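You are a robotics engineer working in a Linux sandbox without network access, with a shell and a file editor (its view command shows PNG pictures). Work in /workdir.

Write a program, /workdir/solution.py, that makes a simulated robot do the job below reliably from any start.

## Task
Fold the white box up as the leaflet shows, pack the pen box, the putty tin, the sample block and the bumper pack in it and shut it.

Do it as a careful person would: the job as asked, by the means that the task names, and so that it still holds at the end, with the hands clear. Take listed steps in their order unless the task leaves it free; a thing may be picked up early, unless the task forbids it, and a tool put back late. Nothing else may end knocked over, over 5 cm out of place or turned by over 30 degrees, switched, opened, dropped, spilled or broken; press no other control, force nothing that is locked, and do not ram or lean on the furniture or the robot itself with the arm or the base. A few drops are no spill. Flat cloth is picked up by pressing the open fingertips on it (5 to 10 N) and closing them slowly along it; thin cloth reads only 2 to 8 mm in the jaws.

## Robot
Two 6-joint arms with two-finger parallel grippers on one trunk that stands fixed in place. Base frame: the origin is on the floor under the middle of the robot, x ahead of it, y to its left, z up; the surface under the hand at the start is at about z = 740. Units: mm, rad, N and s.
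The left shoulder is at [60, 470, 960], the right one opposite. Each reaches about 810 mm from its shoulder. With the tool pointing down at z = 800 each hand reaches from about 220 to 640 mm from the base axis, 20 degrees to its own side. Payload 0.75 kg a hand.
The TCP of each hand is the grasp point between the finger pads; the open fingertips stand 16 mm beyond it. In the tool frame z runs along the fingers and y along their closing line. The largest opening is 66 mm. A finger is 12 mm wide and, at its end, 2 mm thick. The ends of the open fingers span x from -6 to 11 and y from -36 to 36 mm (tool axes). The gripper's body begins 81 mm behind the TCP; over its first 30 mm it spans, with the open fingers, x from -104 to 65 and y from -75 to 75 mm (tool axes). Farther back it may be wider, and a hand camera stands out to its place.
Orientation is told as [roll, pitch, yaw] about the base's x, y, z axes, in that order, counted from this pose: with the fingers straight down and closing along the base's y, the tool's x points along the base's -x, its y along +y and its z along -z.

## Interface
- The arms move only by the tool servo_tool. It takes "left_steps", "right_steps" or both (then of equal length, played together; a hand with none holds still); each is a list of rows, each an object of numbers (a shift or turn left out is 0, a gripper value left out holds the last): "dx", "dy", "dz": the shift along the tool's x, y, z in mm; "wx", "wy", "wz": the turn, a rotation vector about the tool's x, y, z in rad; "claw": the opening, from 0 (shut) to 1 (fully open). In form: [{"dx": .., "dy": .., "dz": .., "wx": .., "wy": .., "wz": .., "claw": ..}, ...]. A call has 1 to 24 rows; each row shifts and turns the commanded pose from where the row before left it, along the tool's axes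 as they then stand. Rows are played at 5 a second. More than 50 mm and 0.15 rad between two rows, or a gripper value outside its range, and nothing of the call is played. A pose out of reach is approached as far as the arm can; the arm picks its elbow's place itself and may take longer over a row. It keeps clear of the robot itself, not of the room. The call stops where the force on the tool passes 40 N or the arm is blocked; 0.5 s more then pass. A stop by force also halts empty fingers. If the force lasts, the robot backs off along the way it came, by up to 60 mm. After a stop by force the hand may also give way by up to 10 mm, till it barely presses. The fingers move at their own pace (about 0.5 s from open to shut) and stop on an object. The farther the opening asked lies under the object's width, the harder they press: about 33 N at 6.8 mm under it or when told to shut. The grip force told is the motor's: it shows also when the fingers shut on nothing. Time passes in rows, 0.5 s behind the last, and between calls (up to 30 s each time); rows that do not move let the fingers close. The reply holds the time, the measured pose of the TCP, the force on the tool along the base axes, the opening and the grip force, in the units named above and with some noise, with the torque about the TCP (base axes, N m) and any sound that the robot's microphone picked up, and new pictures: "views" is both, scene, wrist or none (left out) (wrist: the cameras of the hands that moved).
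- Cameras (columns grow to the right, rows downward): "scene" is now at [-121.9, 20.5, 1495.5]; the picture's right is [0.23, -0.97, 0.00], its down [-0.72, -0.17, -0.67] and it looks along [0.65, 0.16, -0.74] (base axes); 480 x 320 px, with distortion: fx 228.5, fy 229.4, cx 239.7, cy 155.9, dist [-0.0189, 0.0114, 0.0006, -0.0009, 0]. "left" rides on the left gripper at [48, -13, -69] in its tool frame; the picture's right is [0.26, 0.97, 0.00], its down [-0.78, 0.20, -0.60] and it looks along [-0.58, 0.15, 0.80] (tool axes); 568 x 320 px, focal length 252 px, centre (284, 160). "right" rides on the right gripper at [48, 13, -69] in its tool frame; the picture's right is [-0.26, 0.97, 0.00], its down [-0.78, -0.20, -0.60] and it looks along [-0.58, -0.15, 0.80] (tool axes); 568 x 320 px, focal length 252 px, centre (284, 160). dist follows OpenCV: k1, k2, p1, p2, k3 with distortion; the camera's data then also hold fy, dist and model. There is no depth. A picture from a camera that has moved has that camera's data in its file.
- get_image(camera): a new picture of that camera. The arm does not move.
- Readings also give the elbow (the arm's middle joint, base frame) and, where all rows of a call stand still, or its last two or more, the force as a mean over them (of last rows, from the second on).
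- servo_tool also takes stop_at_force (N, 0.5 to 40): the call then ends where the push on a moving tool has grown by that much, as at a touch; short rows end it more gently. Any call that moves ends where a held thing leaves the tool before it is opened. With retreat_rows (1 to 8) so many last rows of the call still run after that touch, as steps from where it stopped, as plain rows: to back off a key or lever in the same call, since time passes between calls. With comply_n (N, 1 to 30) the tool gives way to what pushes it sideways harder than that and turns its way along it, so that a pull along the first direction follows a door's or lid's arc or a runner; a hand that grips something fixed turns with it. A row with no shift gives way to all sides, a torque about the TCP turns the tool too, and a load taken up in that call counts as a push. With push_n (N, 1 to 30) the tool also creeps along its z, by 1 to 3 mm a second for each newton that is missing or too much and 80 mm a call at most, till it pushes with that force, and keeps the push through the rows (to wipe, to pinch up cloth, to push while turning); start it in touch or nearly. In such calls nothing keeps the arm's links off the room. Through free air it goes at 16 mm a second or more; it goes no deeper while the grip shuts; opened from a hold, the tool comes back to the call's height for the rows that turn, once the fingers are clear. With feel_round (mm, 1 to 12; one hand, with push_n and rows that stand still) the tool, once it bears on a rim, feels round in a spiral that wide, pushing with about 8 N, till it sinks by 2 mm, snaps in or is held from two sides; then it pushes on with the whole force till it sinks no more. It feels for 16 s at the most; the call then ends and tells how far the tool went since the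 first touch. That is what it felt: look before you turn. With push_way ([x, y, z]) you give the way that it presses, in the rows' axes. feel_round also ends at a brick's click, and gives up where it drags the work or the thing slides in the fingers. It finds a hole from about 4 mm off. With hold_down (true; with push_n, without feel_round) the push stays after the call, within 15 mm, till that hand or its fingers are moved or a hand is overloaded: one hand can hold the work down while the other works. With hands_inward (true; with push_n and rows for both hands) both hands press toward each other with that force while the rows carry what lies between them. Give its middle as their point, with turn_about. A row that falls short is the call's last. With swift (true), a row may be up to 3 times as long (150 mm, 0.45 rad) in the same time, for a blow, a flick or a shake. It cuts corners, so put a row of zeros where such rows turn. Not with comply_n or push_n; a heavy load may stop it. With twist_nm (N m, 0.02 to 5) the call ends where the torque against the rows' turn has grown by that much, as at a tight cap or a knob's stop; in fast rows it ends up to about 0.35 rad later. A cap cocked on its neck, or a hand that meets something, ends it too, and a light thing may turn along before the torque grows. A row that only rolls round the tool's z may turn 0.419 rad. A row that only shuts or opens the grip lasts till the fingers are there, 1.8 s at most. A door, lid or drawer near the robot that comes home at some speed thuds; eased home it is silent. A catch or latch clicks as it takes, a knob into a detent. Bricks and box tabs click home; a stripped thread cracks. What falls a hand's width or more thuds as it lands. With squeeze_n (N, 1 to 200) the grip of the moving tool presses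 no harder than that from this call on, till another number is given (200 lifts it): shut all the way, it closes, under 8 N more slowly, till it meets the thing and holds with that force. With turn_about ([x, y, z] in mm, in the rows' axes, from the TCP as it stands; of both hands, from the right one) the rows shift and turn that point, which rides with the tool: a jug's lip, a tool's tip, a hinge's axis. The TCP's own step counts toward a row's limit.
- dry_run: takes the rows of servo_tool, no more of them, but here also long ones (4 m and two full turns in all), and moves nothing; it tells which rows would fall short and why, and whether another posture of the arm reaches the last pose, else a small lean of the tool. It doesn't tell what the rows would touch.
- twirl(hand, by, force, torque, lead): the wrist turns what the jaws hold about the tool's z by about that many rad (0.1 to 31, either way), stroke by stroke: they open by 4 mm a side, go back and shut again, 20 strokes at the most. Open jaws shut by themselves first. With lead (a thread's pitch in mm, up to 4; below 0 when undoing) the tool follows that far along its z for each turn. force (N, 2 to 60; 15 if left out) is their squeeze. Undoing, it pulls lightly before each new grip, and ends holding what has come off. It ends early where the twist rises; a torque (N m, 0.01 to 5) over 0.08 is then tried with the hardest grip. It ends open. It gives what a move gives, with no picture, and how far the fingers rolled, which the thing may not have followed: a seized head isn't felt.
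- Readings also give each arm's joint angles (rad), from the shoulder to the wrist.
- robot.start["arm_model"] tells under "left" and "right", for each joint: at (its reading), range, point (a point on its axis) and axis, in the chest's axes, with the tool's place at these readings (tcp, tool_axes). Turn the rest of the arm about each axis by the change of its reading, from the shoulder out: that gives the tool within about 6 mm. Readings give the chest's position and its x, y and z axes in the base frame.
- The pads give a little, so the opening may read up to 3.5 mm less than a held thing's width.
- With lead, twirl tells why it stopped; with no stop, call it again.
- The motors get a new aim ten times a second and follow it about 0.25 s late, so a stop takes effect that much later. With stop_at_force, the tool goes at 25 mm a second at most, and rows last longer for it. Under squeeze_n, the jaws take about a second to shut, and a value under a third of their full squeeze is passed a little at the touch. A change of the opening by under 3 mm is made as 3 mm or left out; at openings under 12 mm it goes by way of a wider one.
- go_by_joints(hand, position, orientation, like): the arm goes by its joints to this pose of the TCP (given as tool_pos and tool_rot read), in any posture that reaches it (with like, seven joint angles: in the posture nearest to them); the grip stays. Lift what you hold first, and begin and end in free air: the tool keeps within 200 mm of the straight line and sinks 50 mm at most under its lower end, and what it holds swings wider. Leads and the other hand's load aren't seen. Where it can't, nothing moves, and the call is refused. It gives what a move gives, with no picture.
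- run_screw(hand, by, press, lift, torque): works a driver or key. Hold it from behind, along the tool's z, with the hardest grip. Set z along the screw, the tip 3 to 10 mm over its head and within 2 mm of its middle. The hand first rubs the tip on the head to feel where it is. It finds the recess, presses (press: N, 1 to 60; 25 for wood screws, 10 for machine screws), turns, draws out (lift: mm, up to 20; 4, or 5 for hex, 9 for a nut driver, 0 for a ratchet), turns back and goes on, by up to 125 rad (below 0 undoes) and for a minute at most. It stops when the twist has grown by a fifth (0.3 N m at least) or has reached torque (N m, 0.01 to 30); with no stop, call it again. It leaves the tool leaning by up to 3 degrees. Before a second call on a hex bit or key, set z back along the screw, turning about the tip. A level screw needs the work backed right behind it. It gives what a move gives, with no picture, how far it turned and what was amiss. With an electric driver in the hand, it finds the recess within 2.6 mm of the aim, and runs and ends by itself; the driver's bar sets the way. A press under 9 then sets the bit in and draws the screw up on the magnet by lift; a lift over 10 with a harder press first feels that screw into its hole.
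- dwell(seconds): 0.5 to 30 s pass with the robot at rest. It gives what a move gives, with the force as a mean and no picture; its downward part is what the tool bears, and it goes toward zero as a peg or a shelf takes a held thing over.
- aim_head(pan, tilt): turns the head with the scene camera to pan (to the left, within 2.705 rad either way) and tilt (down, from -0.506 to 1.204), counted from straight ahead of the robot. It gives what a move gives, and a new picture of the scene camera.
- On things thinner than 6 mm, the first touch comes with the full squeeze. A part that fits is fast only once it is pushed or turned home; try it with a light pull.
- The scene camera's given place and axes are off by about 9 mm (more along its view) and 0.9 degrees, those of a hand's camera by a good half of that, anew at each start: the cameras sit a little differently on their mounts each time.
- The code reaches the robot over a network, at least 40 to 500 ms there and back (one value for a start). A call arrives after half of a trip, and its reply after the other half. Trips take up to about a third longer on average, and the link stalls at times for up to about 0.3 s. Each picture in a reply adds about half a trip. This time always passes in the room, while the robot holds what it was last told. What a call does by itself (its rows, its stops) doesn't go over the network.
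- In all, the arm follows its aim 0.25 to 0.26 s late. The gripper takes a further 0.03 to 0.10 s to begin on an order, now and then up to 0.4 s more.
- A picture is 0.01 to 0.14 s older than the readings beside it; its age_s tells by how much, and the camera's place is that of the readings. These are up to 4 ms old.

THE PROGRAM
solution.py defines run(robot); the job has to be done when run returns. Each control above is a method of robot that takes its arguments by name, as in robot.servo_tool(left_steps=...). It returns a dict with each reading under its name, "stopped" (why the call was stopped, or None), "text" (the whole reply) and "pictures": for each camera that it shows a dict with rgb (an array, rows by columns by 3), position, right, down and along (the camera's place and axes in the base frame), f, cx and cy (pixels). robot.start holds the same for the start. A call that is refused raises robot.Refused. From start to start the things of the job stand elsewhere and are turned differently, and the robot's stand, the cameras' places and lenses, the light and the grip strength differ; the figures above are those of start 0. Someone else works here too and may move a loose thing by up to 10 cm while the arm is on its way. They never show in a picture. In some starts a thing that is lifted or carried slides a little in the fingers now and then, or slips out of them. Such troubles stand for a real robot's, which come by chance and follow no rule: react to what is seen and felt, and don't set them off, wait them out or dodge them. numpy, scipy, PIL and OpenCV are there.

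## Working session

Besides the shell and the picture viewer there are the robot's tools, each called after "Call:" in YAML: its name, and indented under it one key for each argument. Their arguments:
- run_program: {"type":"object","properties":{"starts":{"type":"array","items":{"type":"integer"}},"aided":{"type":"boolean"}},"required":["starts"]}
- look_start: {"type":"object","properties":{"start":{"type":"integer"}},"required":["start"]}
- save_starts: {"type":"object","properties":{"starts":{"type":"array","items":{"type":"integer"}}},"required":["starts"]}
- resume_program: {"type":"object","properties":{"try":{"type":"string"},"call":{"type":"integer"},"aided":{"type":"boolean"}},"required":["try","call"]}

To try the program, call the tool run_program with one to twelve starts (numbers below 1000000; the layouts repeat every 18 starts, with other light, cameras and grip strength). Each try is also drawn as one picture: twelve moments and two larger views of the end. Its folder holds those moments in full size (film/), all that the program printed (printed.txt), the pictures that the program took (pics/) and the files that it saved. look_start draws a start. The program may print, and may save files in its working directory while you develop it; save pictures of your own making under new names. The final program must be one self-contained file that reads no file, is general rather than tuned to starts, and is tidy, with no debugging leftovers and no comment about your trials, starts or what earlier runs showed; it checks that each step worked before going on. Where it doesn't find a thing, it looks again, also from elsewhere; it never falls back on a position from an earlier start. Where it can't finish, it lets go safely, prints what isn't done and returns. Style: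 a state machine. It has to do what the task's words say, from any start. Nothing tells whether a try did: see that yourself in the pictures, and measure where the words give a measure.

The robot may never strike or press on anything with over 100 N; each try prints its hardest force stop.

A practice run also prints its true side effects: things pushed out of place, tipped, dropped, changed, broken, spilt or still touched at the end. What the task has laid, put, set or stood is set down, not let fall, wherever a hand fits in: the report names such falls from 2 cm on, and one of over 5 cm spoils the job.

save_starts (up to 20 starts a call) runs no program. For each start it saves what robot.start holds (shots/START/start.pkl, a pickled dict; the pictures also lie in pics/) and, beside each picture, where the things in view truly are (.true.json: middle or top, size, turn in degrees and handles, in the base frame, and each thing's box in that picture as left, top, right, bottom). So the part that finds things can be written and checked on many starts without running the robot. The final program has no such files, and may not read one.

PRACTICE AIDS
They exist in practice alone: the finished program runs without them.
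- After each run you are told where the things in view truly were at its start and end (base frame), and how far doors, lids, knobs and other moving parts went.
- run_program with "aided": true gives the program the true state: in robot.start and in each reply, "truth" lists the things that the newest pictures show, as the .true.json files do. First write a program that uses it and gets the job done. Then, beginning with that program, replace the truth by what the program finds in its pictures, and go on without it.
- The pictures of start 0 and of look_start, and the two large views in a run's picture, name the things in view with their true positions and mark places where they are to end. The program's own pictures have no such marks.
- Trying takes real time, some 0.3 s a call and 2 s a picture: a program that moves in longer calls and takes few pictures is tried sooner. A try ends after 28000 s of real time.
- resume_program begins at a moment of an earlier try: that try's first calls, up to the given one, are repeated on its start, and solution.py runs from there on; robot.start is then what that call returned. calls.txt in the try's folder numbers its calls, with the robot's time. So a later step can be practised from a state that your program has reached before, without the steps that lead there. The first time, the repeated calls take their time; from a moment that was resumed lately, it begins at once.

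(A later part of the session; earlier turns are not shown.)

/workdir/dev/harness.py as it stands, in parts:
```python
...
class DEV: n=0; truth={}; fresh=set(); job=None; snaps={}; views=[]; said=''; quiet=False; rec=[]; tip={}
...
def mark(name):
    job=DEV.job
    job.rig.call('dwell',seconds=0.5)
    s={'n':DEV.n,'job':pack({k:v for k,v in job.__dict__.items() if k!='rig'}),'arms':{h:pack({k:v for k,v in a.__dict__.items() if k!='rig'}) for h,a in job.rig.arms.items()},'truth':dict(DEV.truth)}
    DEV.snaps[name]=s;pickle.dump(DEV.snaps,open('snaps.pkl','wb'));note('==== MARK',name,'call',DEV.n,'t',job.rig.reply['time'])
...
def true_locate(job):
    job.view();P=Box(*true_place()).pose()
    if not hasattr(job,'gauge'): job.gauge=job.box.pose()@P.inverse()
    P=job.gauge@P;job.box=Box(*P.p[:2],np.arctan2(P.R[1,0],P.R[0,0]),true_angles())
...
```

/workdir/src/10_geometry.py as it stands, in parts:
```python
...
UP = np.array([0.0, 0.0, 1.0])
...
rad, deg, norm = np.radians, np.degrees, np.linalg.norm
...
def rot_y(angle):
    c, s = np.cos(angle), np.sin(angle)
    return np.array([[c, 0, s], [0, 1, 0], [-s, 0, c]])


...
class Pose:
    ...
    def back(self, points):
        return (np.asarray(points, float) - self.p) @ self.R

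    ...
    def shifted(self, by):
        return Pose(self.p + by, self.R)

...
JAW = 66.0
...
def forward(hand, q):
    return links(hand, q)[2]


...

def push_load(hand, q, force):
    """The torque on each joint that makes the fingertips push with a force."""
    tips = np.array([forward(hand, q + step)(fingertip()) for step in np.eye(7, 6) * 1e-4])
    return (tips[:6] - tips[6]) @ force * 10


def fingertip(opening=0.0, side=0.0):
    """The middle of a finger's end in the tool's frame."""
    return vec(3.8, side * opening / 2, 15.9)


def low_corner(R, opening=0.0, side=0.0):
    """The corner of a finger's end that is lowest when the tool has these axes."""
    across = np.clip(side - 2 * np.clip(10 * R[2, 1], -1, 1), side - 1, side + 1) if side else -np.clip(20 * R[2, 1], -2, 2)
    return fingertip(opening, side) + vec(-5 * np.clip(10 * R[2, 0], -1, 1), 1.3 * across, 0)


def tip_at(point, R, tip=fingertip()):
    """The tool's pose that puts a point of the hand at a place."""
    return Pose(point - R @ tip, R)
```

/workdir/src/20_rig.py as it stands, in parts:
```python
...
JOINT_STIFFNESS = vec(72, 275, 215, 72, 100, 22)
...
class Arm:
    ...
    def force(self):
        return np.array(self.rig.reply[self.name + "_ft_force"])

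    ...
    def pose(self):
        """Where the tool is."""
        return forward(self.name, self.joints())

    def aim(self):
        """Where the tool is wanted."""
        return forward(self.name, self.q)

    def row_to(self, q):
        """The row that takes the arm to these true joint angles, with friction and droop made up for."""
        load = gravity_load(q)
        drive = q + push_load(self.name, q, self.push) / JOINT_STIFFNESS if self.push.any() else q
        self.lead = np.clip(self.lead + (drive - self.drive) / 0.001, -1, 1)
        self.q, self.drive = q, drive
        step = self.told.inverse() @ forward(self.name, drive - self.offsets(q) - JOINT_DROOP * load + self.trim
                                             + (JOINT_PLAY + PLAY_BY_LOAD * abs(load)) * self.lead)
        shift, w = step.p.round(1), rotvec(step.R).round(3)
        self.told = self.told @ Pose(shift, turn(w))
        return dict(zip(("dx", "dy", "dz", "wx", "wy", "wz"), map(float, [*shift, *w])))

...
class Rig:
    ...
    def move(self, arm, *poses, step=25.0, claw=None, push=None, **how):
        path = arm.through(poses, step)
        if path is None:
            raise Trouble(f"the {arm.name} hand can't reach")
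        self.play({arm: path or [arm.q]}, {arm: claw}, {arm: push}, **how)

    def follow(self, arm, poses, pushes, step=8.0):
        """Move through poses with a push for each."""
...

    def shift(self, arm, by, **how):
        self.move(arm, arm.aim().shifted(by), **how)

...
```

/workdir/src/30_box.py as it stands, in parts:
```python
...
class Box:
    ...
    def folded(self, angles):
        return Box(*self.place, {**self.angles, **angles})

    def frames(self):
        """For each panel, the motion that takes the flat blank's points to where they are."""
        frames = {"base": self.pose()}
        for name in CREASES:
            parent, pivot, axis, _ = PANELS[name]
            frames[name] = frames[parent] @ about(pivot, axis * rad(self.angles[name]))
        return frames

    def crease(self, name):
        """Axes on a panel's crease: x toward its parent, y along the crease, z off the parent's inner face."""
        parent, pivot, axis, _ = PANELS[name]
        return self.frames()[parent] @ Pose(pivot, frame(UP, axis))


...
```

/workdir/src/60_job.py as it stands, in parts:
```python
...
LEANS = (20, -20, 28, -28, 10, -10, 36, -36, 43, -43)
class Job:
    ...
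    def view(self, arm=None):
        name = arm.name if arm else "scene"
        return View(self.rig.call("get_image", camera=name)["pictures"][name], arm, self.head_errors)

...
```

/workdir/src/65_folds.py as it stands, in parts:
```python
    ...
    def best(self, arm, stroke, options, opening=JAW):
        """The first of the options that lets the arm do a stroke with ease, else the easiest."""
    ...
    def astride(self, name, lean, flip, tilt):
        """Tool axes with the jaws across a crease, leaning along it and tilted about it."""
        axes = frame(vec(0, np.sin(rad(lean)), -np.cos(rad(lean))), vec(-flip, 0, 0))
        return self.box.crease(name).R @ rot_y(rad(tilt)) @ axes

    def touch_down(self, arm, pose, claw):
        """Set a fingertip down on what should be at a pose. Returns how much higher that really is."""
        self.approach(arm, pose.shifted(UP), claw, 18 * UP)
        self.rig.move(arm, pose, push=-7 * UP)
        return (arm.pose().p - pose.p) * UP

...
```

```bash
cd /workdir; cat dev/build.py dev/harness.py dev/e.py dev/last.sh dev/show.py dev/rec.py
```

```text
# usage: build.py experiment.py [run_dir mark]
import sys,glob,pickle,base64
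s=''.join(open(f).read() for f in sorted(glob.glob('/workdir/src/*.py')))
snap=None
if len(sys.argv)>2:
    d=glob.glob('/workdir/runs/'+sys.argv[2]+'*')[0]
    m=pickle.load(open(d+'/snaps.pkl','rb'))[sys.argv[3]];snap=base64.b64encode(pickle.dumps(m));print('resume',d,'call',m['n'])
if len(sys.argv)>1: s+=open('/workdir/dev/harness.py').read()+f'\nSNAP={snap!r}\n'+open(sys.argv[1]).read()
compile(s,'solution.py','exec');open('/workdir/solution.py','w').write(s)


# ---- development harness
import pickle, base64, time, traceback
np.set_printoptions(precision=1,suppress=True,linewidth=200,legacy='1.25')
LOG=open('log.txt','w')
def note(*a): print(*a,file=LOG,flush=True)
TRUE={'left side':'side-','right side':'side+','left front ear':'front ear-','right front ear':'front ear+','left back ear':'back ear-','right back ear':'back ear+','front wall':'front','wall top':'rim','inner wall':'inner','back wall':'back','lid':'lid','left lid wing':'wing-','right lid wing':'wing+','lid flap':'flap'}
SHORT=lambda n:n.replace('front ear','fe').replace('back ear','be').replace('side','s').replace('wing','w')
class DEV: n=0; truth={}; fresh=set(); job=None; snaps={}; views=[]; said=''; quiet=False; rec=[]; tip={}
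def tsum():
    d=DEV.truth
    s=' '.join(f"{SHORT(v)}={d['white box '+k]['now']:.0f}" for k,v in TRUE.items() if 'white box '+k in DEV.fresh and abs(d['white box '+k]['now'])>1.4)
    b=d.get('white box')
    s=('[%.0f %.0f %.0f y%.0f t%.0f] '%(*b['centre'],b['yaw'],b['tilt']) if b else '')+s
    if s==DEV.said: return ''
    DEV.said=s; return s
def true_angles(): return {v:DEV.truth['white box '+k]['now'] for k,v in TRUE.items() if 'white box '+k in DEV.truth}
def pack(v):
    if isinstance(v,Arm): return ('@arm',v.name)
    if isinstance(v,dict): return {pack(k):pack(x) for k,x in v.items()}
    if isinstance(v,list): return [pack(x) for x in v]
    if isinstance(v,np.ndarray): return v.copy()
    if type(v).__name__ in('Pose','Box','Thing','Room'): return ('@obj',type(v).__name__,pack(v.__dict__))
    return v
def unpack(v,job):
    if isinstance(v,tuple) and len(v) and isinstance(v[0],str) and v[0]=='@arm': return job.rig.arms[v[1]]
    if isinstance(v,tuple) and len(v) and isinstance(v[0],str) and v[0]=='@obj':
        c=globals()[v[1]];o=c.__new__(c);o.__dict__.update(unpack(v[2],job));return o
    if isinstance(v,dict): return {unpack(k,job):unpack(x,job) for k,x in v.items()}
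    if isinstance(v,list): return [unpack(x,job) for x in v]
    return v
def mark(name):
    job=DEV.job
    job.rig.call('dwell',seconds=0.5)
    s={'n':DEV.n,'job':pack({k:v for k,v in job.__dict__.items() if k!='rig'}),'arms':{h:pack({k:v for k,v in a.__dict__.items() if k!='rig'}) for h,a in job.rig.arms.items()},'truth':dict(DEV.truth)}
    DEV.snaps[name]=s;pickle.dump(DEV.snaps,open('snaps.pkl','wb'));note('==== MARK',name,'call',DEV.n,'t',job.rig.reply['time'])
_call=Rig.call
def _logged(self,control,**kw):
    r=_call(self,control,**kw);DEV.n+=1
    if 'truth' in r:
        DEV.fresh={t['name'] for t in r['truth']};DEV.truth.update({t['name']:t for t in r['truth']})
    for h,a in self.arms.items():
        if h+'_steps' in kw: DEV.rec.append((DEV.n,h,nearest_posture(h,a.told,a.q),a.read_joints(),a.force(),np.array(r[h+'_wrist_torque']),a.q.copy(),a.joints(),a.lead.copy()))
    if DEV.quiet and not r['stopped']: return r
    extra=[l for l in r['text'].split('\n') if (l.split(':')[0] not in r or 'sound' in l or 'hear' in l) and 'mean' not in l]
    s=''
    for h,a in self.arms.items():
        if h+'_steps' in kw:
            m,w=a.pose(),a.aim();B=DEV.job.box.pose() if DEV.job.box else Pose()
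            s+=f" {h[0].upper()}{len(kw[h+'_steps'])} {B.back(m(DEV.tip.get(h,fingertip()))).round(1)} e{((m(fingertip())-w(fingertip()))@B.R).round(1)} F{(a.force()@B.R).round().astype(int)} o{a.opening():.1f} g{r[h+'_grasp_force']:.0f}"
            if abs(a.joints()-a.q).max()>.15: s+=f' POSTURE{a.joints()} {a.q}'
    t=tsum()
    if s or t or extra: note(DEV.n,' '.join((s or control).split()),(r['stopped'] or '')[:85],extra or '',t)
    return r
Rig.call=_logged
_view=Job.view
def _seen(self,arm=None):
    v=_view(self,arm)
    DEV.views.append({'n':DEV.n,'arm':arm and arm.name,'png':cv2.imencode('.png',v.rgb)[1],'cam':{'f':v.focal[0],'fy':v.focal[1],'cx':v.centre[0]+.5,'cy':v.centre[1]+.5,'dist':v.dist,'position':v.given.p,'along':v.given.R[:,2],'down':v.given.R[:,1]},'reply':{k:x for k,x in self.rig.reply.items() if k not in('pictures','truth','text')},'errors':{h:a.errors.copy() for h,a in self.rig.arms.items()},'head':self.head_errors.copy(),'box':pack(self.box),'truth':{k:DEV.truth[k] for k in DEV.fresh}})
    return v
Job.view=_seen
def true_place():
    A=[];Bp=[]
    for k,v in TRUE.items():
        t=DEV.truth.get('white box '+k)
        if t and 'white box '+k in DEV.fresh:
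            A.append(Box(0,0,0,true_angles()).crease(v).p[:2]);Bp.append(t['pivot'][:2])
    b=DEV.truth['white box'];c=np.array(b['centre'][:2])
    if len(A)<4: return vec(*c,rad(b['yaw']))
    A=np.array(A+[(0,0)]);Bp=np.array(Bp+[c]);a,b=A-A.mean(0),Bp-Bp.mean(0)
    yaw=np.arctan2((a[:,0]*b[:,1]-a[:,1]*b[:,0]).sum(),(a*b).sum())
    return vec(*(Bp.mean(0)-rot_z(yaw)[:2,:2]@A.mean(0)),yaw)
def true_locate(job):
    job.view();P=Box(*true_place()).pose()
    if not hasattr(job,'gauge'): job.gauge=job.box.pose()@P.inverse()
    P=job.gauge@P;job.box=Box(*P.p[:2],np.arctan2(P.R[1,0],P.R[0,0]),true_angles())
def run(robot):
    job=DEV.job=Job(robot)
    s=SNAP and pickle.loads(base64.b64decode(SNAP))
    if s and robot.start.get('time',1)>0:
        job.__dict__.update(unpack(s['job'],job));DEV.n=s['n'];DEV.truth=s['truth']
        for h,a in job.rig.arms.items(): a.drive=s['arms'][h]['q'];a.__dict__.update(unpack(s['arms'][h],job))
    try: experiment(job)
    except Exception: note(traceback.format_exc()[-900:])
    pickle.dump(DEV.views,open('views.pkl','wb'));pickle.dump(DEV.rec,open('rec.pkl','wb'))
def planar(job,arm,name,along,lean,flip,tilt,u,z,opening=JAW,side=None):
    R=job.astride(name,lean,flip,-tilt)
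    return tip_at(job.box.crease(name)((u,along,z)),R,fingertip(opening,flip if side is None else side))
def experiment(job):
    rig,L,R=job.rig,job.left,job.right;job.front_arm,job.lid_arm=R,L
    DEV.quiet=True;job.hold(L,0,65);true_locate(job);DEV.quiet=False
    for n,s in (('side+',-1),('side-',1)):
        job.fold_up(R,n,49.5,-35*s,119);true_locate(job)
    mark('sides');DEV.quiet=True
    for n in ('front ear-','front ear+'):
        job.fold_ear(R,n,125);true_locate(job);note(tsum())
    mark('ears');DEV.quiet=False
    job.fold_up(R,'front',101,0,55,17);true_locate(job)
    mark('lifted')
ls -d /workdir/runs/* | tail -1
# usage: show.py run(prefix or -) cols scale n1 n2 ... (call numbers; none = all)
from load import *
def rundir(a): return sorted(glob.glob('/workdir/runs/'+('' if a=='-' else a)+'*'))[-1 if a=='-' else 0]
def getviews(a): return pickle.load(open(rundir(a)+'/views.pkl','rb'))
def mkview(d):
    rig=Rig(FakeRobot(d['reply']))
    for h,a in rig.arms.items(): a.errors=d['errors'][h];a.q=a.joints()
    v=View({**d['cam'],'rgb':cv2.imdecode(d['png'],1)},d['arm'] and rig.arms[d['arm']],d['head']);v.rig=rig;return v
def mkbox(d): b=d['box'][2];return Box(*b['place'],b['angles'])
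def crop(v,d,im,k=1):
    if d['arm']: return np.ascontiguousarray(im[::-1,::-1])
    u=v.project(mkbox(d).pose()([0,50,50])).astype(int) if d['box'] else (240,160)
    x,y=np.clip(u[0]-95,0,290),np.clip(u[1]-60,0,210)
    return cv2.resize(im[y*k:(y+107)*k,x*k:(x+190)*k],(568,320),interpolation=cv2.INTER_CUBIC)
if __name__=='__main__':
    ns=list(map(int,sys.argv[4:]));ims=[]
    for d in getviews(sys.argv[1]):
        if ns and (d['n'] not in ns if ns[0]>0 else d['n']<-ns[0]): continue
        v=mkview(d);im=crop(v,d,v.rgb[...,::-1]);cv2.putText(im,f"{d['n']} {d['arm'] or ''}",(5,20),0,.7,(0,255,255),2);ims.append(im)
    grid(ims,int(sys.argv[2]),scale=float(sys.argv[3]))
from show import *
d=rundir(sys.argv[1]);a,b=map(int,sys.argv[2:4])
for n,h,qt,qr,F,T,qa,qj,lead in pickle.load(open(d+'/rec.pkl','rb')):
    if a<=n<=b: print(n,h[0],'tip',forward(h,qj)(fingertip()),'e',forward(h,qj)(fingertip())-forward(h,qa)(fingertip()),'cmd-meas',forward(h,qt)(fingertip())-forward(h,qr)(fingertip()),'F',F,'lead',lead.round().astype(int))
```

```bash
cd /workdir; cat src/40_vision.py; ls runs | tail -20; ls start0/pics; cat dev/load.py
```

```text
# ---------------------------------------------------------------- seeing

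ARM_ERRORS = vec(.012, .012, .012, .035, .02, .05, .005, .008, 5, 4, 5, .007, .007, .007)
HEAD_ERRORS = vec(6, 6, 9, .012, .012, .012)


def camera_mount(hand):
    s = -SIDE[hand]
    return Pose((47.9, 12.8 * s, -69), frame(vec(-0.5767, -0.1527 * s, 0.8025), vec(-0.7759, -0.2052 * s, -0.5966)))


def nudge(errors):
    return Pose(errors[:3], turn(errors[3:]))


class View:
    """A picture with its camera; arm is None for the scene camera."""

    def __init__(self, picture, arm, head_errors):
        self.arm, self.rgb = arm, np.asarray(picture["rgb"], np.uint8)
        self.focal = vec(picture["f"], picture.get("fy", picture["f"]))
        self.centre = vec(picture["cx"], picture["cy"]) - 0.5
        self.dist = picture.get("dist")
        self.given = Pose(picture["position"], frame(np.array(picture["along"]), np.array(picture["down"])))
        if arm:
            self.q, self.opening = arm.read_joints(), max(arm.opening(), 0.0)
        self.camera = self.true_camera(arm.errors if arm else head_errors)
        smooth = cv2.GaussianBlur(self.rgb.astype(np.float32), (0, 0), 0.8 if arm else 0.5)
        self.blue, self.value = np.ascontiguousarray(smooth[..., 2]), smooth.max(2)
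        self.paleness = smooth[..., 2] / (smooth[..., 0] + 1)
        self.bright = np.percentile(self.value, 95)
        size = 5 if arm else 2
        dark = cv2.morphologyEx(np.uint8(self.value < (0.33 if arm else 0.5) * self.bright), cv2.MORPH_OPEN,
                                np.ones((size + 1, size + 1)))
        self.hidden = cv2.dilate(dark, np.ones((2 * size + 1, 2 * size + 1)))

    def true_mount(self, errors):
        return camera_mount(self.arm.name) @ nudge(errors[8:])

    def true_camera(self, errors):
        if not self.arm:
            return self.given @ nudge(errors)
        return forward(self.arm.name, self.q + self.arm.offsets(self.q, errors)) @ self.true_mount(errors)

    def project(self, points, camera=None):
        local = (camera or self.camera).back(points)
        xy = local[..., :2] / np.maximum(local[..., 2:], 1.0)
        if self.dist is not None:
            k1, k2, p1, p2 = self.dist[:4]
            r2 = np.minimum((xy ** 2).sum(-1, keepdims=True), 4.0)
            xy = (xy * (1 + k1 * r2 + k2 * r2 ** 2) + 2 * xy.prod(-1, keepdims=True) * (p1, p2)
                  + (r2 + 2 * xy ** 2) * (p2, p1))
        return xy * self.focal + self.centre


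def sample(image, pixels, outside=0):
    pixels = np.clip(pixels, -1e4, 1e4).astype(np.float32)
    flat = pixels.ndim == 2
    pixels = pixels[None] if flat else pixels
    found = cv2.remap(image, pixels[..., 0], pixels[..., 1], cv2.INTER_LINEAR, borderValue=outside)
    return found[0] if flat else found


def find_steps(image, hidden, pixels, normals, reach, least):
    """Along each normal, where the picture darkens most: whether there is such a step, and its pixel."""
    offsets = np.arange(-reach - 2, reach + 3)
    lines = pixels[:, None] + normals[:, None] * offsets[:, None]
    profile = sample(image, lines)
    blind = sample(hidden, lines, 255) > 0
    blind = blind[:, :-2] | blind[:, 2:]
    fall = profile[:, :-2] - profile[:, 2:]
    k = np.argmax((fall * ~blind * (1 - 0.3 * (offsets[1:-1] / reach) ** 2))[:, 1:-1], 1) + 1
    rows = np.arange(len(k))
    a, b, c = fall[rows, k - 1], fall[rows, k], fall[rows, k + 1]
    shift = offsets[k + 1] + np.clip(0.5 * (a - c) / (a - 2 * b + c - 1e-6), -1, 1)
    found = (b > least) & (b >= a) & (b >= c) & ~blind[rows, k] & ~blind[:, reach + 1]
    return found, pixels + normals * shift[:, None]


def solve(blocks, x, prior, spread, scale, rounds=3):
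    """Robust Gauss-Newton. Each block is (indices of the unknowns that it depends on, function of x)."""
    x = x.copy()
    for _ in range(rounds):
        H, g = np.diag(spread ** -2.0), (x - prior) / spread ** 2
        for indices, misses in blocks:
            r = misses(x)
            if not len(r):
                continue
            J = np.empty((len(r), len(indices)))
            for column, i in enumerate(indices):
                moved = x.copy()
                moved[i] += spread[i] * 1e-3
                J[:, column] = (misses(moved) - r) / (spread[i] * 1e-3)
            weight = 0.15 / (scale ** 2 + r ** 2)
            H[np.ix_(indices, indices)] += J.T @ (J * weight[:, None])
            g[indices] += J.T @ (r * weight)
        x -= np.linalg.solve(H, g)
    return x, np.sqrt(np.diag(np.linalg.inv(H)))


def table_map(view, height, cell):
    """The picture laid out on a level plane, with each cell's place."""
    x, y = np.meshgrid(np.arange(0, 900, cell), np.arange(-750, 750, cell), indexing="ij")
    places = np.dstack([x, y, np.full(x.shape, height)]).astype(float)
    return sample(view.rgb, view.project(places)).astype(np.float32), places


def find_blank(view):
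    """The flat blank in a picture of the scene, or None."""
    cell = 5
    colour, places = table_map(view, CARD, cell)
    paleness = colour[..., 2] / (colour[..., 0] + 1)
    middle = (abs(places[..., 0] - 450) < 220) & (abs(places[..., 1]) < 420)
    white_level = np.percentile(colour[middle, 2], 95)
    lit = colour[..., 0] > 0.6 * white_level
    split = cv2.threshold(np.uint8(np.clip(paleness[middle & lit] * 200, 0, 255)), 0, 1, cv2.THRESH_OTSU)[0] / 200
    white = np.float32((paleness > split) & (colour[..., 2] > 0.78 * white_level))
    wood = np.float32(lit & (paleness <= split))
    half, best = 70, (0.0, None)
    pad = lambda image: np.pad(image, half)
    for yaw in rad(np.arange(-180, 180, 3)):
        shape = np.zeros((2 * half + 1, 2 * half + 1), np.float32)
        for _, _, _, outline in PANELS.values():
            corners = ((outline - (0, 85, 0)) @ rot_z(yaw).T)[:, 1::-1] / cell + half
            cv2.fillConvexPoly(shape, np.int32(corners * 16), 1.0, shift=4)
        border = cv2.dilate(shape, np.ones((7, 7))) - shape
        score = (cv2.matchTemplate(pad(white - 2 * wood), shape, cv2.TM_CCORR)
                 - 2 * cv2.matchTemplate(pad(white), border, cv2.TM_CCORR)) / shape.sum()
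        at = np.unravel_index(score.argmax(), score.shape)
        if score[at] > best[0]:
            best = (score[at], Box(*(places[at] - rot_z(yaw) @ (0, 85, 0))[:2], yaw))
    return best[1] if best[0] > 0.35 else None


def edge_pixels(view, frames, camera=None):
    """The cut edges in a picture: pixels, outward normals, and how many pixels a millimetre of card covers."""
    pixels = view.project(placed(frames), camera)
    normals = unit(view.project(placed(frames, EDGE_POINT + EDGE_ALONG), camera) - pixels)[:, ::-1] * (1, -1)
    outward = view.project(placed(frames, EDGE_POINT + np.cross(EDGE_ALONG, UP)), camera) - pixels
    gain = (outward * normals).sum(1)
    return pixels, normals * np.sign(gain)[:, None], abs(gain)


def finger_edges(hand, opening):
    """Points on the fingers' outline as the hand's camera sees it, and the outline's direction there."""
    corners = np.array([(17.25, 18.22, -25), (8.85, 0.66, 15.9), (8.85, -0.11, 15.9), (-1.31, -0.11, 15.9),
                        (-15.5, 3.7, -25)]) + (0, opening / 2, 0)
    points, along = [], []
    for s in (1, -1):
        for a, b, count in [(0, 1, 14), (2, 3, 6), (3, 4, 14)][:3 if opening > 40 else 1]:
            a, b = corners[a] * (1, s, 1), corners[b] * (1, s, 1)
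            points += list(np.linspace(a, b, count + 2)[1:-1])
            along += [s * unit(b - a)] * count
    return np.array(points), np.array(along)


def calibrate(views, arms, box):
    """Fit the arms' and the cameras' errors and the flat blank's place to pictures of the blank and the fingers.

    Returns the scene camera's errors and the median miss in pixels."""
    spread = np.concatenate([(30, 30, 0.1), HEAD_ERRORS] + [ARM_ERRORS] * len(arms))
    prior = np.concatenate([box.place, np.zeros(len(spread) - 3)])
    share = {None: np.arange(3, 9), **{arm: 9 + 14 * i + np.arange(14) for i, arm in enumerate(arms)}}

    def blank_block(view, x, reach):
        own = share[view.arm]
        camera, frames = view.true_camera(x[own]), Box(*x[:3]).frames()
        pixels, normals, gain = edge_pixels(view, frames, camera)
        found, seen = find_steps(view.blue, view.hidden, pixels, normals, reach, 0.08 * view.bright)
        found &= (gain * EDGE_FREE > 4) & (camera.back(placed(frames))[:, 2] > 20)
        flat, normals, seen = EDGE_POINT[found] + 0.8 * UP, normals[found], seen[found]
        return np.r_[0:3, own], lambda x: (
            (view.project(Box(*x[:3]).pose()(flat), view.true_camera(x[own])) - seen) * normals).sum(1)

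    def finger_block(view, x, reach):
        own = share[view.arm]
        points, along = finger_edges(view.arm.name, view.opening)
        pixels = view.project(points, view.true_mount(x[own]))
        normals = unit(view.project(points + along, view.true_mount(x[own])) - pixels)[:, ::-1] * (1, -1)
        shade = np.minimum(view.value, (0.45 if reach > 4 else 1.0) * view.bright).astype(np.float32)
        found, seen = find_steps(shade, np.zeros_like(view.hidden), pixels, normals, reach, 0.08 * view.bright)
        points, normals, seen = points[found], normals[found], seen[found]
        return own[8:], lambda x: 0.5 * ((view.project(points, view.true_mount(x[own])) - seen) * normals).sum(1)

    x = prior.copy()
    for reach in (6, 4, 3):
        x, _ = solve([blank_block(view, x, reach) for view in views if not view.arm], x, prior, spread, reach / 4)
    for reach in (40, 32, 24, 16, 10, 6, 4):
        blanks = [blank_block(view, x, reach if view.arm else 3) for view in views]
        fingers = [finger_block(view, x, reach) for view in views if view.arm]
        x, _ = solve(blanks + fingers, x, prior, spread, reach / 6)
    box.place = x[:3]
    for arm in arms:
        arm.errors = x[share[arm]]
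        arm.q = arm.joints()
    worst = max(np.median(abs(np.concatenate([misses(x) for view, (_, misses) in zip(views, blanks)
                                              if view.arm is arm] + [[99.0]]))) for arm in arms)
    return x[3:9], worst
023_start3
024_start3
025_start3
026_start3
027_start3
028_start3
029_start3
030_start3
031_start3
032_start3
033_start3
034_start3
035_start3
036_start3
037_start3
038_start3
039_start3
040_start3
041_start3
042_start3
000_left.json
000_left.png
000_right.json
000_right.png
000_scene.json
000_scene.png
import glob,sys,pickle
sys.path.insert(0,'/workdir/dev')
exec(compile(''.join(open(_f).read() for _f in sorted(glob.glob('/workdir/src/*.py'))),'/workdir/solution.py','exec'))
from plot import panel,grid
np.set_printoptions(precision=1,suppress=True,linewidth=200,legacy='1.25')
class FakeRobot:
    def __init__(s,start): s.start=start
```

View /workdir/start0/pics/000_scene.png

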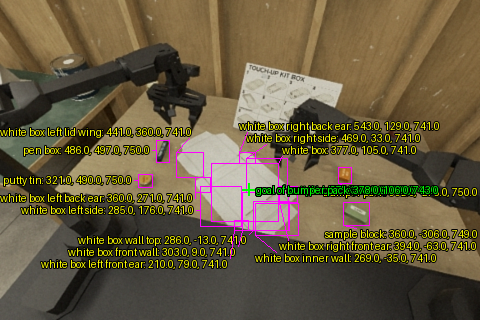

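```bash
cd /workdir; python3 - <<'E'
import json
d=json.load(open('shots/3/pics/'+sorted(__import__('os').listdir('shots/3/pics'))[-1]))
print(type(d)); 
L=d if isinstance(d,list) else d.get('things',d)
for t in L:
    if 'left side' in t['name'] or 'inner' in t['name'] or t['name']=='white box': print(t)
E
python3 - <<'E'
import re
p='/workdir/src/10_geometry.py';s=open(p).read()
s=s.replace('''def push_load(hand, q, force):
    """The torque on each joint that makes the fingertips push with a force."""
    tips = np.array([forward(hand, q + step)(fingertip()) for step in np.eye(7, 6) * 1e-4])
    return (tips[:6] - tips[6]) @ force * 10
''','''def levers(hand, q):
    """For each joint, how far the fingertips go as it turns, in metres a radian."""
    tips = np.array([forward(hand, q + step)(fingertip()) for step in np.eye(7, 6) * 1e-4])
    return (tips[:6] - tips[6]) * 10
''')
open(p,'w').write(s)
p='/workdir/src/20_rig.py';s=open(p).read()
s=s.replace("push_load(self.name, q, self.push) / JOINT_STIFFNESS","levers(self.name, q) @ self.push / JOINT_STIFFNESS")
s=s.replace('''    def row_to(self, q):''','''    def lag(self):
        """How far the fingertips are short of where they are wanted."""
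        return self.aim()(fingertip()) - self.pose()(fingertip())

    def stiffness(self):
        """The force at the fingertips for each millimetre that they are held back."""
        lever = levers(self.name, self.q)
        return np.linalg.inv(1000 * lever.T @ (lever / JOINT_STIFFNESS[:, None]))

    def row_to(self, q):''')
s=s.replace('''    def shift(self, arm, by''','''    def step(self, arm, pose, claw=None, most=12.0):
        """Go on to a pose against a load, pushing the harder the more the last step fell short."""
        push = arm.push + 0.6 * arm.stiffness() @ arm.lag()
        self.move(arm, pose, step=12, claw=claw, push=push * min(1, most / (norm(push) + 1e-9)))

    def shift(self, arm, by''')
open(p,'w').write(s)
E
cat > dev/e.py <<'E'
def experiment(job):
    rig,L,R=job.rig,job.left,job.right;job.front_arm,job.lid_arm=R,L
    true_locate(job)
    C=job.box.crease('front');inward=C.R[:,0];W=101.1
    def stroke(lean,flip):
        Rm=job.astride('front',lean,flip,-6)
        return [tip_at(C(t),Rm,low_corner(Rm,JAW,flip)) for t in [(-W-7,0,-1.2)]+[rot_y(rad(a))@(-W,0,-1.2) for a in AN]]
    AN=(0,2,5,9,14,20,27,35)
    opt=job.best(R,stroke,itertools.product(LEANS,(1,-1)));P=stroke(*opt)
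    DEV.tip['right']=fingertip(JAW,opt[1])
    h=job.touch_down(R,P[0],1.0);P=[p.shifted(h) for p in P]
    rig.follow(R,[P[0],P[1],P[1]],[0*UP,5*inward,6*inward-5*UP])
    met=R.pose().p-P[1].p
    for a,p in zip(AN[1:],P[2:]):
        rig.move(R,p.shifted(met),push=C.R@rot_y(rad(a))@(4,0,min(a/12,1)*1.6))
    true_locate(job)
    rig.follow(R,[P[-1],P[-1].shifted(-35*inward)],[0*UP]*2);true_locate(job)
    mark('lifted')
    # scoop
    lean,flip=opt
    def at(front,rim,inner,r,tilt,opening,side,off=-1.5):
        F=job.box.folded({'front':front,'rim':rim,'inner':inner}).frames()['inner']
        return tip_at(F((0,-152.3-r,off)),job.astride('front',lean,flip,-tilt),fingertip(opening,side))
    A=job.box.angles
    edge=job.box.frames()['inner']((0,-197.6,-1.5));Rm=job.astride('front',lean,flip,-30)
    down=C.R@rot_y(rad(-30))@(0,0,-1)
    p=tip_at(edge+14*down,Rm,fingertip(JAW,flip))
    rig.move(R,p.shifted(-20*inward),p,step=10)
    for a in np.linspace(A['front'],100,7)[1:]:
        edge=job.box.folded({'front':a}).frames()['inner']((0,-197.6,-1.5))
        d=C.R@rot_y(rad(max(a,60)-90))@(0,0,-1)
        rig.step(R,tip_at(edge+14*d,Rm,fingertip(JAW,flip)));job.view()
    for b in (20,40,60,80,100,120):
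        rig.step(R,at(100,b/2,b/2,33,30-b/4,JAW,flip));job.view()
    job.view(R);job.view(L)
    mark('over')
E
python3 dev/build.py dev/e.py 034 ears
```

```text
<class 'dict'>
{'name': 'white box', 'centre': [463.0, -21.0, 741.0], 'size': [183.0, 193.0, 3.0], 'yaw': 3.0, 'tilt': 0, 'foot_top_z': [740.0, 743.0], 'box': [229, 162, 272, 194]}
{'name': 'white box left side', 'centre': [347.0, -28.0, 741.0], 'moves': 'turns', 'axis': [-0.06, 1.0, 0.0], 'pivot': [372.0, -27.0, 741.0], 'now': 0.0, 'shut_open': [90.0, 0.0], 'box': [230, 192, 273, 203]}
{'name': 'white box inner wall', 'centre': [473.0, -198.0, 741.0], 'handles': [[474.0, -214.0, 741.0]], 'moves': 'turns', 'axis': [-1.0, -0.06, 0.0], 'pivot': [472.0, -174.0, 741.0], 'now': 0.0, 'shut_open': [90.0, 0.0], 'box': [278, 162, 294, 191]}
resume /workdir/runs/034_start3 call 114
```

Call:
resume_program:
  try: "034_start3"
  call: 114
  aided: true

```text
start 3: the program ran to its end; ended at 311 s after 17 calls; force stops 1, the hardest at 43 N; side effects: kit box is still touched; picture: runs/043_start3/film.png
truly, at the start (base frame, mm): white box middle [463.0, -21.0, 741.0], turned 3.0 degrees; pen box middle [423.0, 545.0, 750.0], turned 126.0 degrees; white box inside top [463.0, -20.0, 743.0], turned 3.0 degrees; putty tin middle [298.0, 387.0, 750.0], turned 30.0 degrees; sample block middle [692.0, -318.0, 749.0], turned 151.0 degrees; bumper pack middle [443.0, -331.0, 750.0], turned -142.0 degrees; white box left front ear middle [354.0, -150.0, 741.0], turned to -0.0 degrees (shut 90.0, open 0.0); white box left side middle [347.0, -28.0, 741.0], turned to 0.0 degrees (shut 90.0, open 0.0); white box front wall middle [470.0, -142.0, 741.0], turned to -0.0 degrees (shut 90.0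, open 0.0); white box wall top middle [471.0, -170.0, 741.0], turned to -0.0 degrees (shut 90.0, open 0.0); white box inner wall middle [473.0, -198.0, 741.0], turned to 0.0 degrees (shut 90.0, open 0.0); white box left lid wing middle [343.0, 213.0, 741.0], turned to 0.0 degrees (shut 90.0, open 0.0); white box left back ear middle [340.0, 93.0, 741.0], turned to 0.0 degrees (shut 90.0, open 0.0); white box lid middle [449.0, 216.0, 741.0], turned to 0.0 degrees (shut 90.0, open 0.0); white box back wall middle [456.0, 100.0, 741.0], turned to -0.0 degrees (shut 90.0, open 0.0); white box right front ear middle [586.0, -137.0, 741.0], turned to -0.0 degrees (shut 90.0, open 0.0)
truly, at the end (base frame, mm): white box middle [419.0, -44.0, 741.0], turned 1.0 degrees; pen box middle [423.0, 545.0, 750.0], turned 126.0 degrees; white box inside top [419.0, -43.0, 743.0], turned 1.0 degrees; putty tin middle [298.0, 387.0, 750.0], turned 30.0 degrees; sample block middle [692.0, -318.0, 749.0], turned 151.0 degrees; bumper pack middle [443.0, -331.0, 750.0], turned -142.0 degrees; white box inner wall middle [422.0, -221.0, 742.0], turned to 0.1 degrees (shut 90.0, open 0.0); white box wall top middle [421.0, -194.0, 742.0], turned to 0.0 degrees (shut 90.0, open 0.0); white box back wall middle [416.0, 77.0, 741.0], turned to 0.0 degrees (shut 90.0, open 0.0); white box front wall middle [421.0, -166.0, 742.0], turned to 0.0 degrees (shut 90.0, open 0.0); white box right front ear middle [497.0, -146.0, 775.0], turned to 69.8 degrees (shut 90.0, open 0.0); white box left side middle [318.0, -46.0, 764.0], turned to 68.3 degrees (shut 90.0, open 0.0); white box right side middle [520.0, -43.0, 764.0], turned to 66.3 degrees (shut 90.0, open 0.0); white box left back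 ear middle [316.0, 75.0, 764.0], turned to 0.0 degrees (shut 90.0, open 0.0); white box left front ear middle [346.0, -148.0, 775.0], turned to 71.4 degrees (shut 90.0, open 0.0); white box right back ear middle [518.0, 78.0, 764.0], turned to 0.0 degrees (shut 90.0, open 0.0)
truly, parts that move: white box left front ear turns from 90 (shut) to 0 (open) degrees: -0 at the start, -0 to 71.5 on the way, 71.4 at the end; white box left side turns from 90 (shut) to 0 (open) degrees: 0 at the start, 0 to 68.3 on the way, 68.3 at the end; white box front wall turns from 90 (shut) to 0 (open) degrees: -0 at the start, -0 to 11.9 on the way, 0 at the end; white box wall top turns from 90 (shut) to 0 (open) degrees: -0 at the start, -0 to 7.8 on the way, 0 at the end; white box inner wall turns from 90 (shut) to 0 (open) degrees: 0 at the start, 0 to 6.8 on the way, 0.1 at the end; white box left lid wing turns from 90 (shut) to 0 (open) degrees: 0 at the start, 0 to 0 on the way, 0 at the end; white box left back ear turns from 90 (shut) to 0 (open) degrees: 0 at the start, 0 to 0 on the way, 0 at the end; white box lid turns from 90 (shut) to 0 (open) degrees: 0 at the start, 0 to 0 on the way, 0 at the end
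```

```bash
cd /workdir; cat $(dev/last.sh)/log.txt
```

```text
115 get_image   [418 -44 741 y1 t0] s-=68 s+=66 fe-=72 fe+=74
best right 1.0 (20, -1)
116 R7 [ -4.6 -202.4 20. ] e[-0.1 -0.2 0.1] F[ 5 2 -2] o66.0 g0   [418 -44 741 y1 t0] s-=68 s+=66 fe-=72 fe+=70
117 R3 [ -7.4 -202.3 1.2] e[-2.7 -0.1 -0.8] F[-2 -1 2] o66.0 g0   
118 R1 [ -7. -201.9 1. ] e[-2.3 0.3 0.2] F[ 1 -1 10] o65.9 g0   
119 R4 [ -3.8 -197.6 1.2] e[ 1.2 -2.3 0.2] F[ 2 -7 10] o66.0 g0   
120 R1 [ -4.4 -197.8 3.4] e[-0.8 -0.2 -1.4] F[ 0 -2 -2] o66.0 g0   
121 R1 [ -5.4 -197.1 8.5] e[-2. 0.2 -1.5] F[ 0 -4 -3] o66.0 g0   [418 -44 741 y1 t0] s-=68 s+=66 fe-=72 fe+=70 front=3
122 R1 [ -4.6 -196.1 16.8] e[-0.9 0.4 -0.3] F[ 0 -4 -3] o66.0 g0   [418 -44 741 y1 t0] s-=68 s+=66 fe-=72 fe+=70 front=6 rim=3 inner=3
123 R1 [ -4.3 -194.3 25.3] e[-0.6 0.5 -0.4] F[ 0 -4 -3] o66.0 g0   [418 -44 741 y1 t0] s-=68 s+=66 fe-=72 fe+=70 front=8 rim=5 inner=5
124 R1 [ -5. -191.3 35. ] e[-1.3 0.6 -0.9] F[ 0 -5 -4] o66.0 g0   [418 -44 741 y1 t0] s-=68 s+=66 fe-=72 fe+=70 front=12 rim=8 inner=7
125 R1 [ -8.1 -177. 47.8] e[-5. 10. 0.8] F[ 0 -1 -2] o66.0 g0   [418 -44 741 y1 t0] s-=68 s+=66 fe-=72 fe+=70
126 R1 [ -8.6 -170.5 59.4] e[-5.5 9.4 0.3] F[ 0 -1 -2] o66.0 g0   
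128 R7 [ -4.7 -212.8 58.6] e[-0.1 0.1 -0.3] F[ 5 2 -2] o66.0 g0   
==== MARK lifted call 130 t 307.2
131 R13 [ -1. -211.5 2. ] e[ 0.6 -20.8 15.2] F[2 1 4] o65.6 g0 stopped in row 13 (right hand): the force on the tool passed its limit at 43 N (the r  [419 -44 741 y1 t0] s-=68 s+=66 fe-=71 fe+=70
Traceback (most recent call last):
  File "solution.py", line 1080, in run
    try: experiment(job)
         ~~~~~~~~~~^^^^^
  File "solution.py", line 1115, in experiment
    rig.move(R,p.shifted(-20*inward),p,step=10)
    ~~~~~~~~^^^^^^^^^^^^^^^^^^^^^^^^^^^^^^^^^^^
  File "solution.py", line 328, in move
    self.play({arm: path or [arm.q]}, {arm: claw}, {arm: push}, **how)
    ~~~~~~~~~^^^^^^^^^^^^^^^^^^^^^^^^^^^^^^^^^^^^^^^^^^^^^^^^^^^^^^^^^
  File "solution.py", line 322, in play
    raise Stopped(stopped)
<run_path>.Stopped: stopped in row 13 (right hand): the force on the tool passed its limit at 43 N (the readings are from after the stop); the commanded pose is now the measured one
```

```bash
cd /workdir; pip list 2>/dev/null | head -20; sed -n '/^def experiment/,$p' runs/039_start3/solution.py; cut -c1-130 runs/039_start3/log.txt | head -60
```

```text
def experiment(job):
    rig,L,R=job.rig,job.left,job.right;job.front_arm,job.lid_arm=R,L
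    DEV.quiet=True;job.hold(L,-45,0)
    A=(0,2,4,7,10,14,18,24)
    study(job,R,'side+',49.5,25,-28,1,-7,8,A)
    study(job,R,'side+',49.5,25,-28,1,-5,4,A)
    study(job,R,'side+',49.5,25,-28,-1,-7,6,A)
best left 1.0 (20, 30)
-- side+ 25 -28 1 -7 8
down out [-56.6  24.1  -1.1] rel [-56.6  -1.1] F [-4. -2. 11.] o 65.8 ang 0.0 [422.0, -47.0]
in out [-51.8  24.   -1.1] rel [-51.8  -1.1] F [-11.  -1.   7.] o 66.0 ang -0.0 [422.0, -47.0]
0 out [-52.   23.9   1.2] rel [-52.   -1.1] F [-13.  -2.  -4.] o 66.0 ang 2.6 [421.0, -47.0]
2 out [-51.7  24.2   2. ] rel [-51.8  -1.4] F [-11.  -1.  -4.] o 66.0 ang 3.8 [421.0, -47.0]
4 out [-51.2  24.8   4.1] rel [-51.3  -1.7] F [-17.  -5.  -4.] o 66.0 ang 6.5 [421.0, -47.0]
7 out [-50.6  24.9   6.8] rel [-51.1  -1.7] F [-17.  -5.  -3.] o 66.0 ang 9.6 [421.0, -47.0]
10 out [-50.7  25.    8.4] rel [-51.3  -1. ] F [-15.  -4.  -3.] o 66.0 ang 10.5 [421.0, -48.0]
14 out [-49.2  25.7   9.7] rel [-50.1  -1.1] F [-17.  -5.  -5.] o 66.0 ang 12.4 [420.0, -48.0]
18 out [-48.3  26.6  11.8] rel [-49.7  -1. ] F [-17.  -5.  -4.] o 66.0 ang 14.9 [419.0, -48.0]
24 out [-22.5   5.6  13.1] rel [-22.6  13. ] F [-6. -5. -1.] o 66.0 ang 0.3 [419.0, -48.0]
end out [-56.5  25.2  30.7] rel [-56.7  30.4] F [7. 4. 1.] o 66.0 ang 0.3 [419.0, -48.0]
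-- side+ 25 -28 1 -5 4
down out [-55.9  24.8  -1.9] rel [-55.9  -2.2] F [-3. -1. 12.] o 65.6 ang 0.3 [419.0, -48.0]
in out [-52.5  23.3  -0.2] rel [-52.5  -0.5] F [-9. -4.  5.] o 66.0 ang 0.3 [419.0, -48.0]
0 out [-52.1  24.6  -0.3] rel [-52.  -2.] F [-7. -2. -3.] o 66.0 ang 1.9 [419.0, -48.0]
2 out [-51.8  24.3   2. ] rel [-51.8  -1.8] F [-8. -2. -2.] o 66.0 ang 4.2 [419.0, -48.0]
4 out [-52.3  24.1   3.9] rel [-52.4  -1.2] F [-11.  -4.  -4.] o 66.0 ang 5.6 [419.0, -48.0]
7 out [-51.6  24.4   5.7] rel [-51.8  -1.6] F [-12.  -5.  -5.] o 66.0 ang 8.1 [419.0, -48.0]
10 out [-50.8  23.8   7.9] rel [-51.4  -1.8] F [-14.  -6.  -4.] o 66.0 ang 10.9 [419.0, -48.0]
14 out [-50.7  24.6  11.2] rel [-51.8  -2.1] F [-14.  -7.  -6.] o 66.0 ang 14.8 [419.0, -48.0]
18 out [-49.2  24.7  14. ] rel [-51.1  -2. ] F [-14.  -5.  -6.] o 66.0 ang 18.1 [418.0, -48.0]
24 out [-47.9  25.1  17.3] rel [-50.9  -1.7] F [-15.  -5.  -7.] o 66.0 ang 21.7 [418.0, -49.0]
end out [-56.   25.3  29.8] rel [-58.4  24.8] F [6. 3. 1.] o 66.0 ang 5.0 [418.0, -49.0]
-- side+ 25 -28 -1 -7 6
down out [-56.1  25.5  -1.4] rel [-55.8  -6.3] F [-2. -1. 11.] o 65.3 ang 5.0 [418.0, -49.0]
in out [-51.1  23.4  -1.7] rel [-50.9  -5.1] F [-15.  -5.   7.] o 66.0 ang 3.8 [418.0, -49.0]
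0 out [-51.7  24.    1.8] rel [-51.4  -5.2] F [-6.  2. -1.] o 66.0 ang 7.7 [418.0, -49.0]
2 out [-51.3  23.9   2.3] rel [-51.1  -5.5] F [-8.  0. -3.] o 66.0 ang 8.7 [418.0, -49.0]
4 out [-51.6  24.4   3.9] rel [-51.4  -5.5] F [-8. -1. -2.] o 66.0 ang 10.5 [418.0, -49.0]
7 out [-50.3  23.9   5.9] rel [-50.3  -6. ] F [-15.  -5.  -5.] o 66.0 ang 13.5 [418.0, -49.0]
10 out [-50.2  23.8   9.1] rel [-50.7  -5.4] F [-14.  -5.  -3.] o 66.0 ang 16.4 [418.0, -49.0]
14 out [-49.6  24.2  11.1] rel [-50.5  -5.8] F [-15.  -5.  -4.] o 66.0 ang 19.2 [418.0, -49.0]
18 out [-48.2  23.7  14. ] rel [-49.9  -5.5] F [-16.  -5.  -4.] o 66.0 ang 22.5 [418.0, -49.0]
24 out [-47.2  24.3  16.4] rel [-49.6  -6.2] F [-15.  -4.  -4.] o 66.0 ang 26.3 [418.0, -49.0]
end out [-56.2  26.4  30.2] rel [-59.9  22.1] F [8. 4. 1.] o 66.0 ang 8.0 [418.0, -49.0]
```

```bash
cd /workdir; python3 - <<'E'
p='/workdir/dev/e.py';s=open(p).read()
s=s.replace("AN=(0,2,5,9,14,20,27,35)","AN=np.linspace(0,40,25)")
s=s.replace("""    for a,p in zip(AN[1:],P[2:]):
        rig.move(R,p.shifted(met),push=C.R@rot_y(rad(a))@(4,0,min(a/12,1)*1.6))
""","""    rig.follow(R,[p.shifted(met) for p in P[2:]],[C.R@rot_y(rad(a+min(a,24)*.35))@(5,0,min(a/20,1)*2.2) for a in AN[1:]])
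""")
s=s.replace("    # scoop\n","    if job.box.angles['front']<2: return\n")
open(p,'w').write(s)
E
python3 dev/build.py dev/e.py 034 ears
```

```text
resume /workdir/runs/034_start3 call 114
```

Call:
resume_program:
  try: "034_start3"
  call: 114
  aided: true

```text
start 3: the program ran to its end; ended at 306 s after 10 calls; force stops 0; side effects: kit box is still touched; picture: runs/044_start3/film.png
truly, at the start (base frame, mm): white box middle [463.0, -21.0, 741.0], turned 3.0 degrees; pen box middle [423.0, 545.0, 750.0], turned 126.0 degrees; white box inside top [463.0, -20.0, 743.0], turned 3.0 degrees; putty tin middle [298.0, 387.0, 750.0], turned 30.0 degrees; sample block middle [692.0, -318.0, 749.0], turned 151.0 degrees; bumper pack middle [443.0, -331.0, 750.0], turned -142.0 degrees; white box left front ear middle [354.0, -150.0, 741.0], turned to -0.0 degrees (shut 90.0, open 0.0); white box left side middle [347.0, -28.0, 741.0], turned to 0.0 degrees (shut 90.0, open 0.0); white box front wall middle [470.0, -142.0, 741.0], turned to -0.0 degrees (shut 90.0, open 0.0); white box wall top middle [471.0, -170.0, 741.0], turned to -0.0 degrees (shut 90.0, open 0.0); white box inner wall middle [473.0, -198.0, 741.0], turned to 0.0 degrees (shut 90.0, open 0.0); white box left lid wing middle [343.0, 213.0, 741.0], turned to 0.0 degrees (shut 90.0, open 0.0); white box left back ear middle [340.0, 93.0, 741.0], turned to 0.0 degrees (shut 90.0, open 0.0); white box lid middle [449.0, 216.0, 741.0], turned to 0.0 degrees (shut 90.0, open 0.0); white box back wall middle [456.0, 100.0, 741.0], turned to -0.0 degrees (shut 90.0, open 0.0); white box right front ear middle [586.0, -137.0, 741.0], turned to -0.0 degrees (shut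 90.0, open 0.0)
truly, at the end (base frame, mm): white box middle [418.0, -44.0, 741.0], turned 1.0 degrees; pen box middle [423.0, 545.0, 750.0], turned 126.0 degrees; white box inside top [418.0, -42.0, 743.0], turned 1.0 degrees; putty tin middle [298.0, 387.0, 750.0], turned 30.0 degrees; bumper pack middle [443.0, -331.0, 750.0], turned -142.0 degrees; white box back wall middle [416.0, 77.0, 742.0], turned to 0.0 degrees (shut 90.0, open 0.0); white box inner wall middle [422.0, -220.0, 742.0], turned to -0.0 degrees (shut 90.0, open 0.0); white box wall top middle [421.0, -193.0, 742.0], turned to -0.3 degrees (shut 90.0, open 0.0); white box front wall middle [421.0, -165.0, 742.0], turned to 0.3 degrees (shut 90.0, open 0.0); white box left side middle [318.0, -46.0, 764.0], turned to 68.3 degrees (shut 90.0, open 0.0); white box right front ear middle [496.0, -146.0, 775.0], turned to 69.9 degrees (shut 90.0, open 0.0); white box right side middle [520.0, -42.0, 764.0], turned to 66.3 degrees (shut 90.0, open 0.0); white box left front ear middle [345.0, -148.0, 775.0], turned to 71.5 degrees (shut 90.0, open 0.0); white box left back ear middle [316.0, 75.0, 764.0], turned to 0.0 degrees (shut 90.0, open 0.0); white box right back ear middle [518.0, 79.0, 764.0], turned to 0.0 degrees (shut 90.0, open 0.0); white box lid middle [414.0, 193.0, 742.0], turned to -0.0 degrees (shut 90.0, open 0.0)
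truly, parts that move: white box left front ear turns from 90 (shut) to 0 (open) degrees: -0 at the start, -0 to 71.5 on the way, 71.5 at the end; white box left side turns from 90 (shut) to 0 (open) degrees: 0 at the start, 0 to 68.3 on the way, 68.3 at the end; white box front wall turns from 90 (shut) to 0 (open) degrees: -0 at the start, -0 to 0.3 on the way, 0.3 at the end; white box wall top turns from 90 (shut) to 0 (open) degrees: -0 at the start, -0.3 to -0 on the way, -0.3 at the end; white box inner wall turns from 90 (shut) to 0 (open) degrees: 0 at the start, 0 to 0 on the way, -0 at the end; white box left lid wing turns from 90 (shut) to 0 (open) degrees: 0 at the start, 0 to 0 on the way, 0 at the end; white box left back ear turns from 90 (shut) to 0 (open) degrees: 0 at the start, 0 to 0 on the way, 0 at the end; white box lid turns from 90 (shut) to 0 (open) degrees: 0 at the start, 0 to 0 on the way, -0 at the end
```

```bash
cd /workdir; sed 's/s-=6. s+=6. //' $(dev/last.sh)/log.txt
```

```text
115 get_image   [418 -44 741 y1 t0] fe-=72 fe+=74
best right 1.0 (20, -1)
116 R7 [ -4.6 -202.2 20.3] e[-0. -0. 0.6] F[ 5 2 -2] o66.0 g0   [418 -44 741 y1 t0] fe-=72 fe+=70
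117 R3 [ -8.3 -203.3 1.4] e[-3.6 -1.1 -0.6] F[-5 -3 6] o66.0 g0   
118 R1 [ -8.6 -203.6 0.9] e[-3.9 -1.3 -0.1] F[-2 -1 13] o65.9 g0   
119 R4 [ -6. -197.2 1.3] e[-1.1 -2. 0.6] F[ 1 -7 11] o66.0 g0   
120 R24 [ -11.7 -163.4 65.8] e[-6.6 10.9 -0.4] F[ 0 0 -2] o66.0 g0   
122 R7 [ -4.6 -207.5 65.6] e[ 0.2 0. -0.3] F[ 5 3 -2] o66.0 g0   
==== MARK lifted call 124 t 305.5
```

```bash
cd /workdir; python3 - <<'E'
p='/workdir/dev/e.py';s=open(p).read()
s=s.replace("[0*UP,5*inward,6*inward-5*UP]","[0*UP,6*inward,10*inward-5*UP]")
s=s.replace("""    rig.follow(R,[p.shifted(met) for p in P[2:]],[C.R@rot_y(rad(a+min(a,24)*.35))@(5,0,min(a/20,1)*2.2) for a in AN[1:]])
""","""    for i in range(0,24,4): rig.follow(R,[p.shifted(met) for p in P[2:]][i:i+4],[C.R@rot_y(rad(a))@(np.interp(a,(20,40),(10,6)),0,min(a/20,1)*2.2) for a in AN[1:]][i:i+4])
""")
open(p,'w').write(s)
E
python3 dev/build.py dev/e.py 034 ears
```

```text
resume /workdir/runs/034_start3 call 114
```

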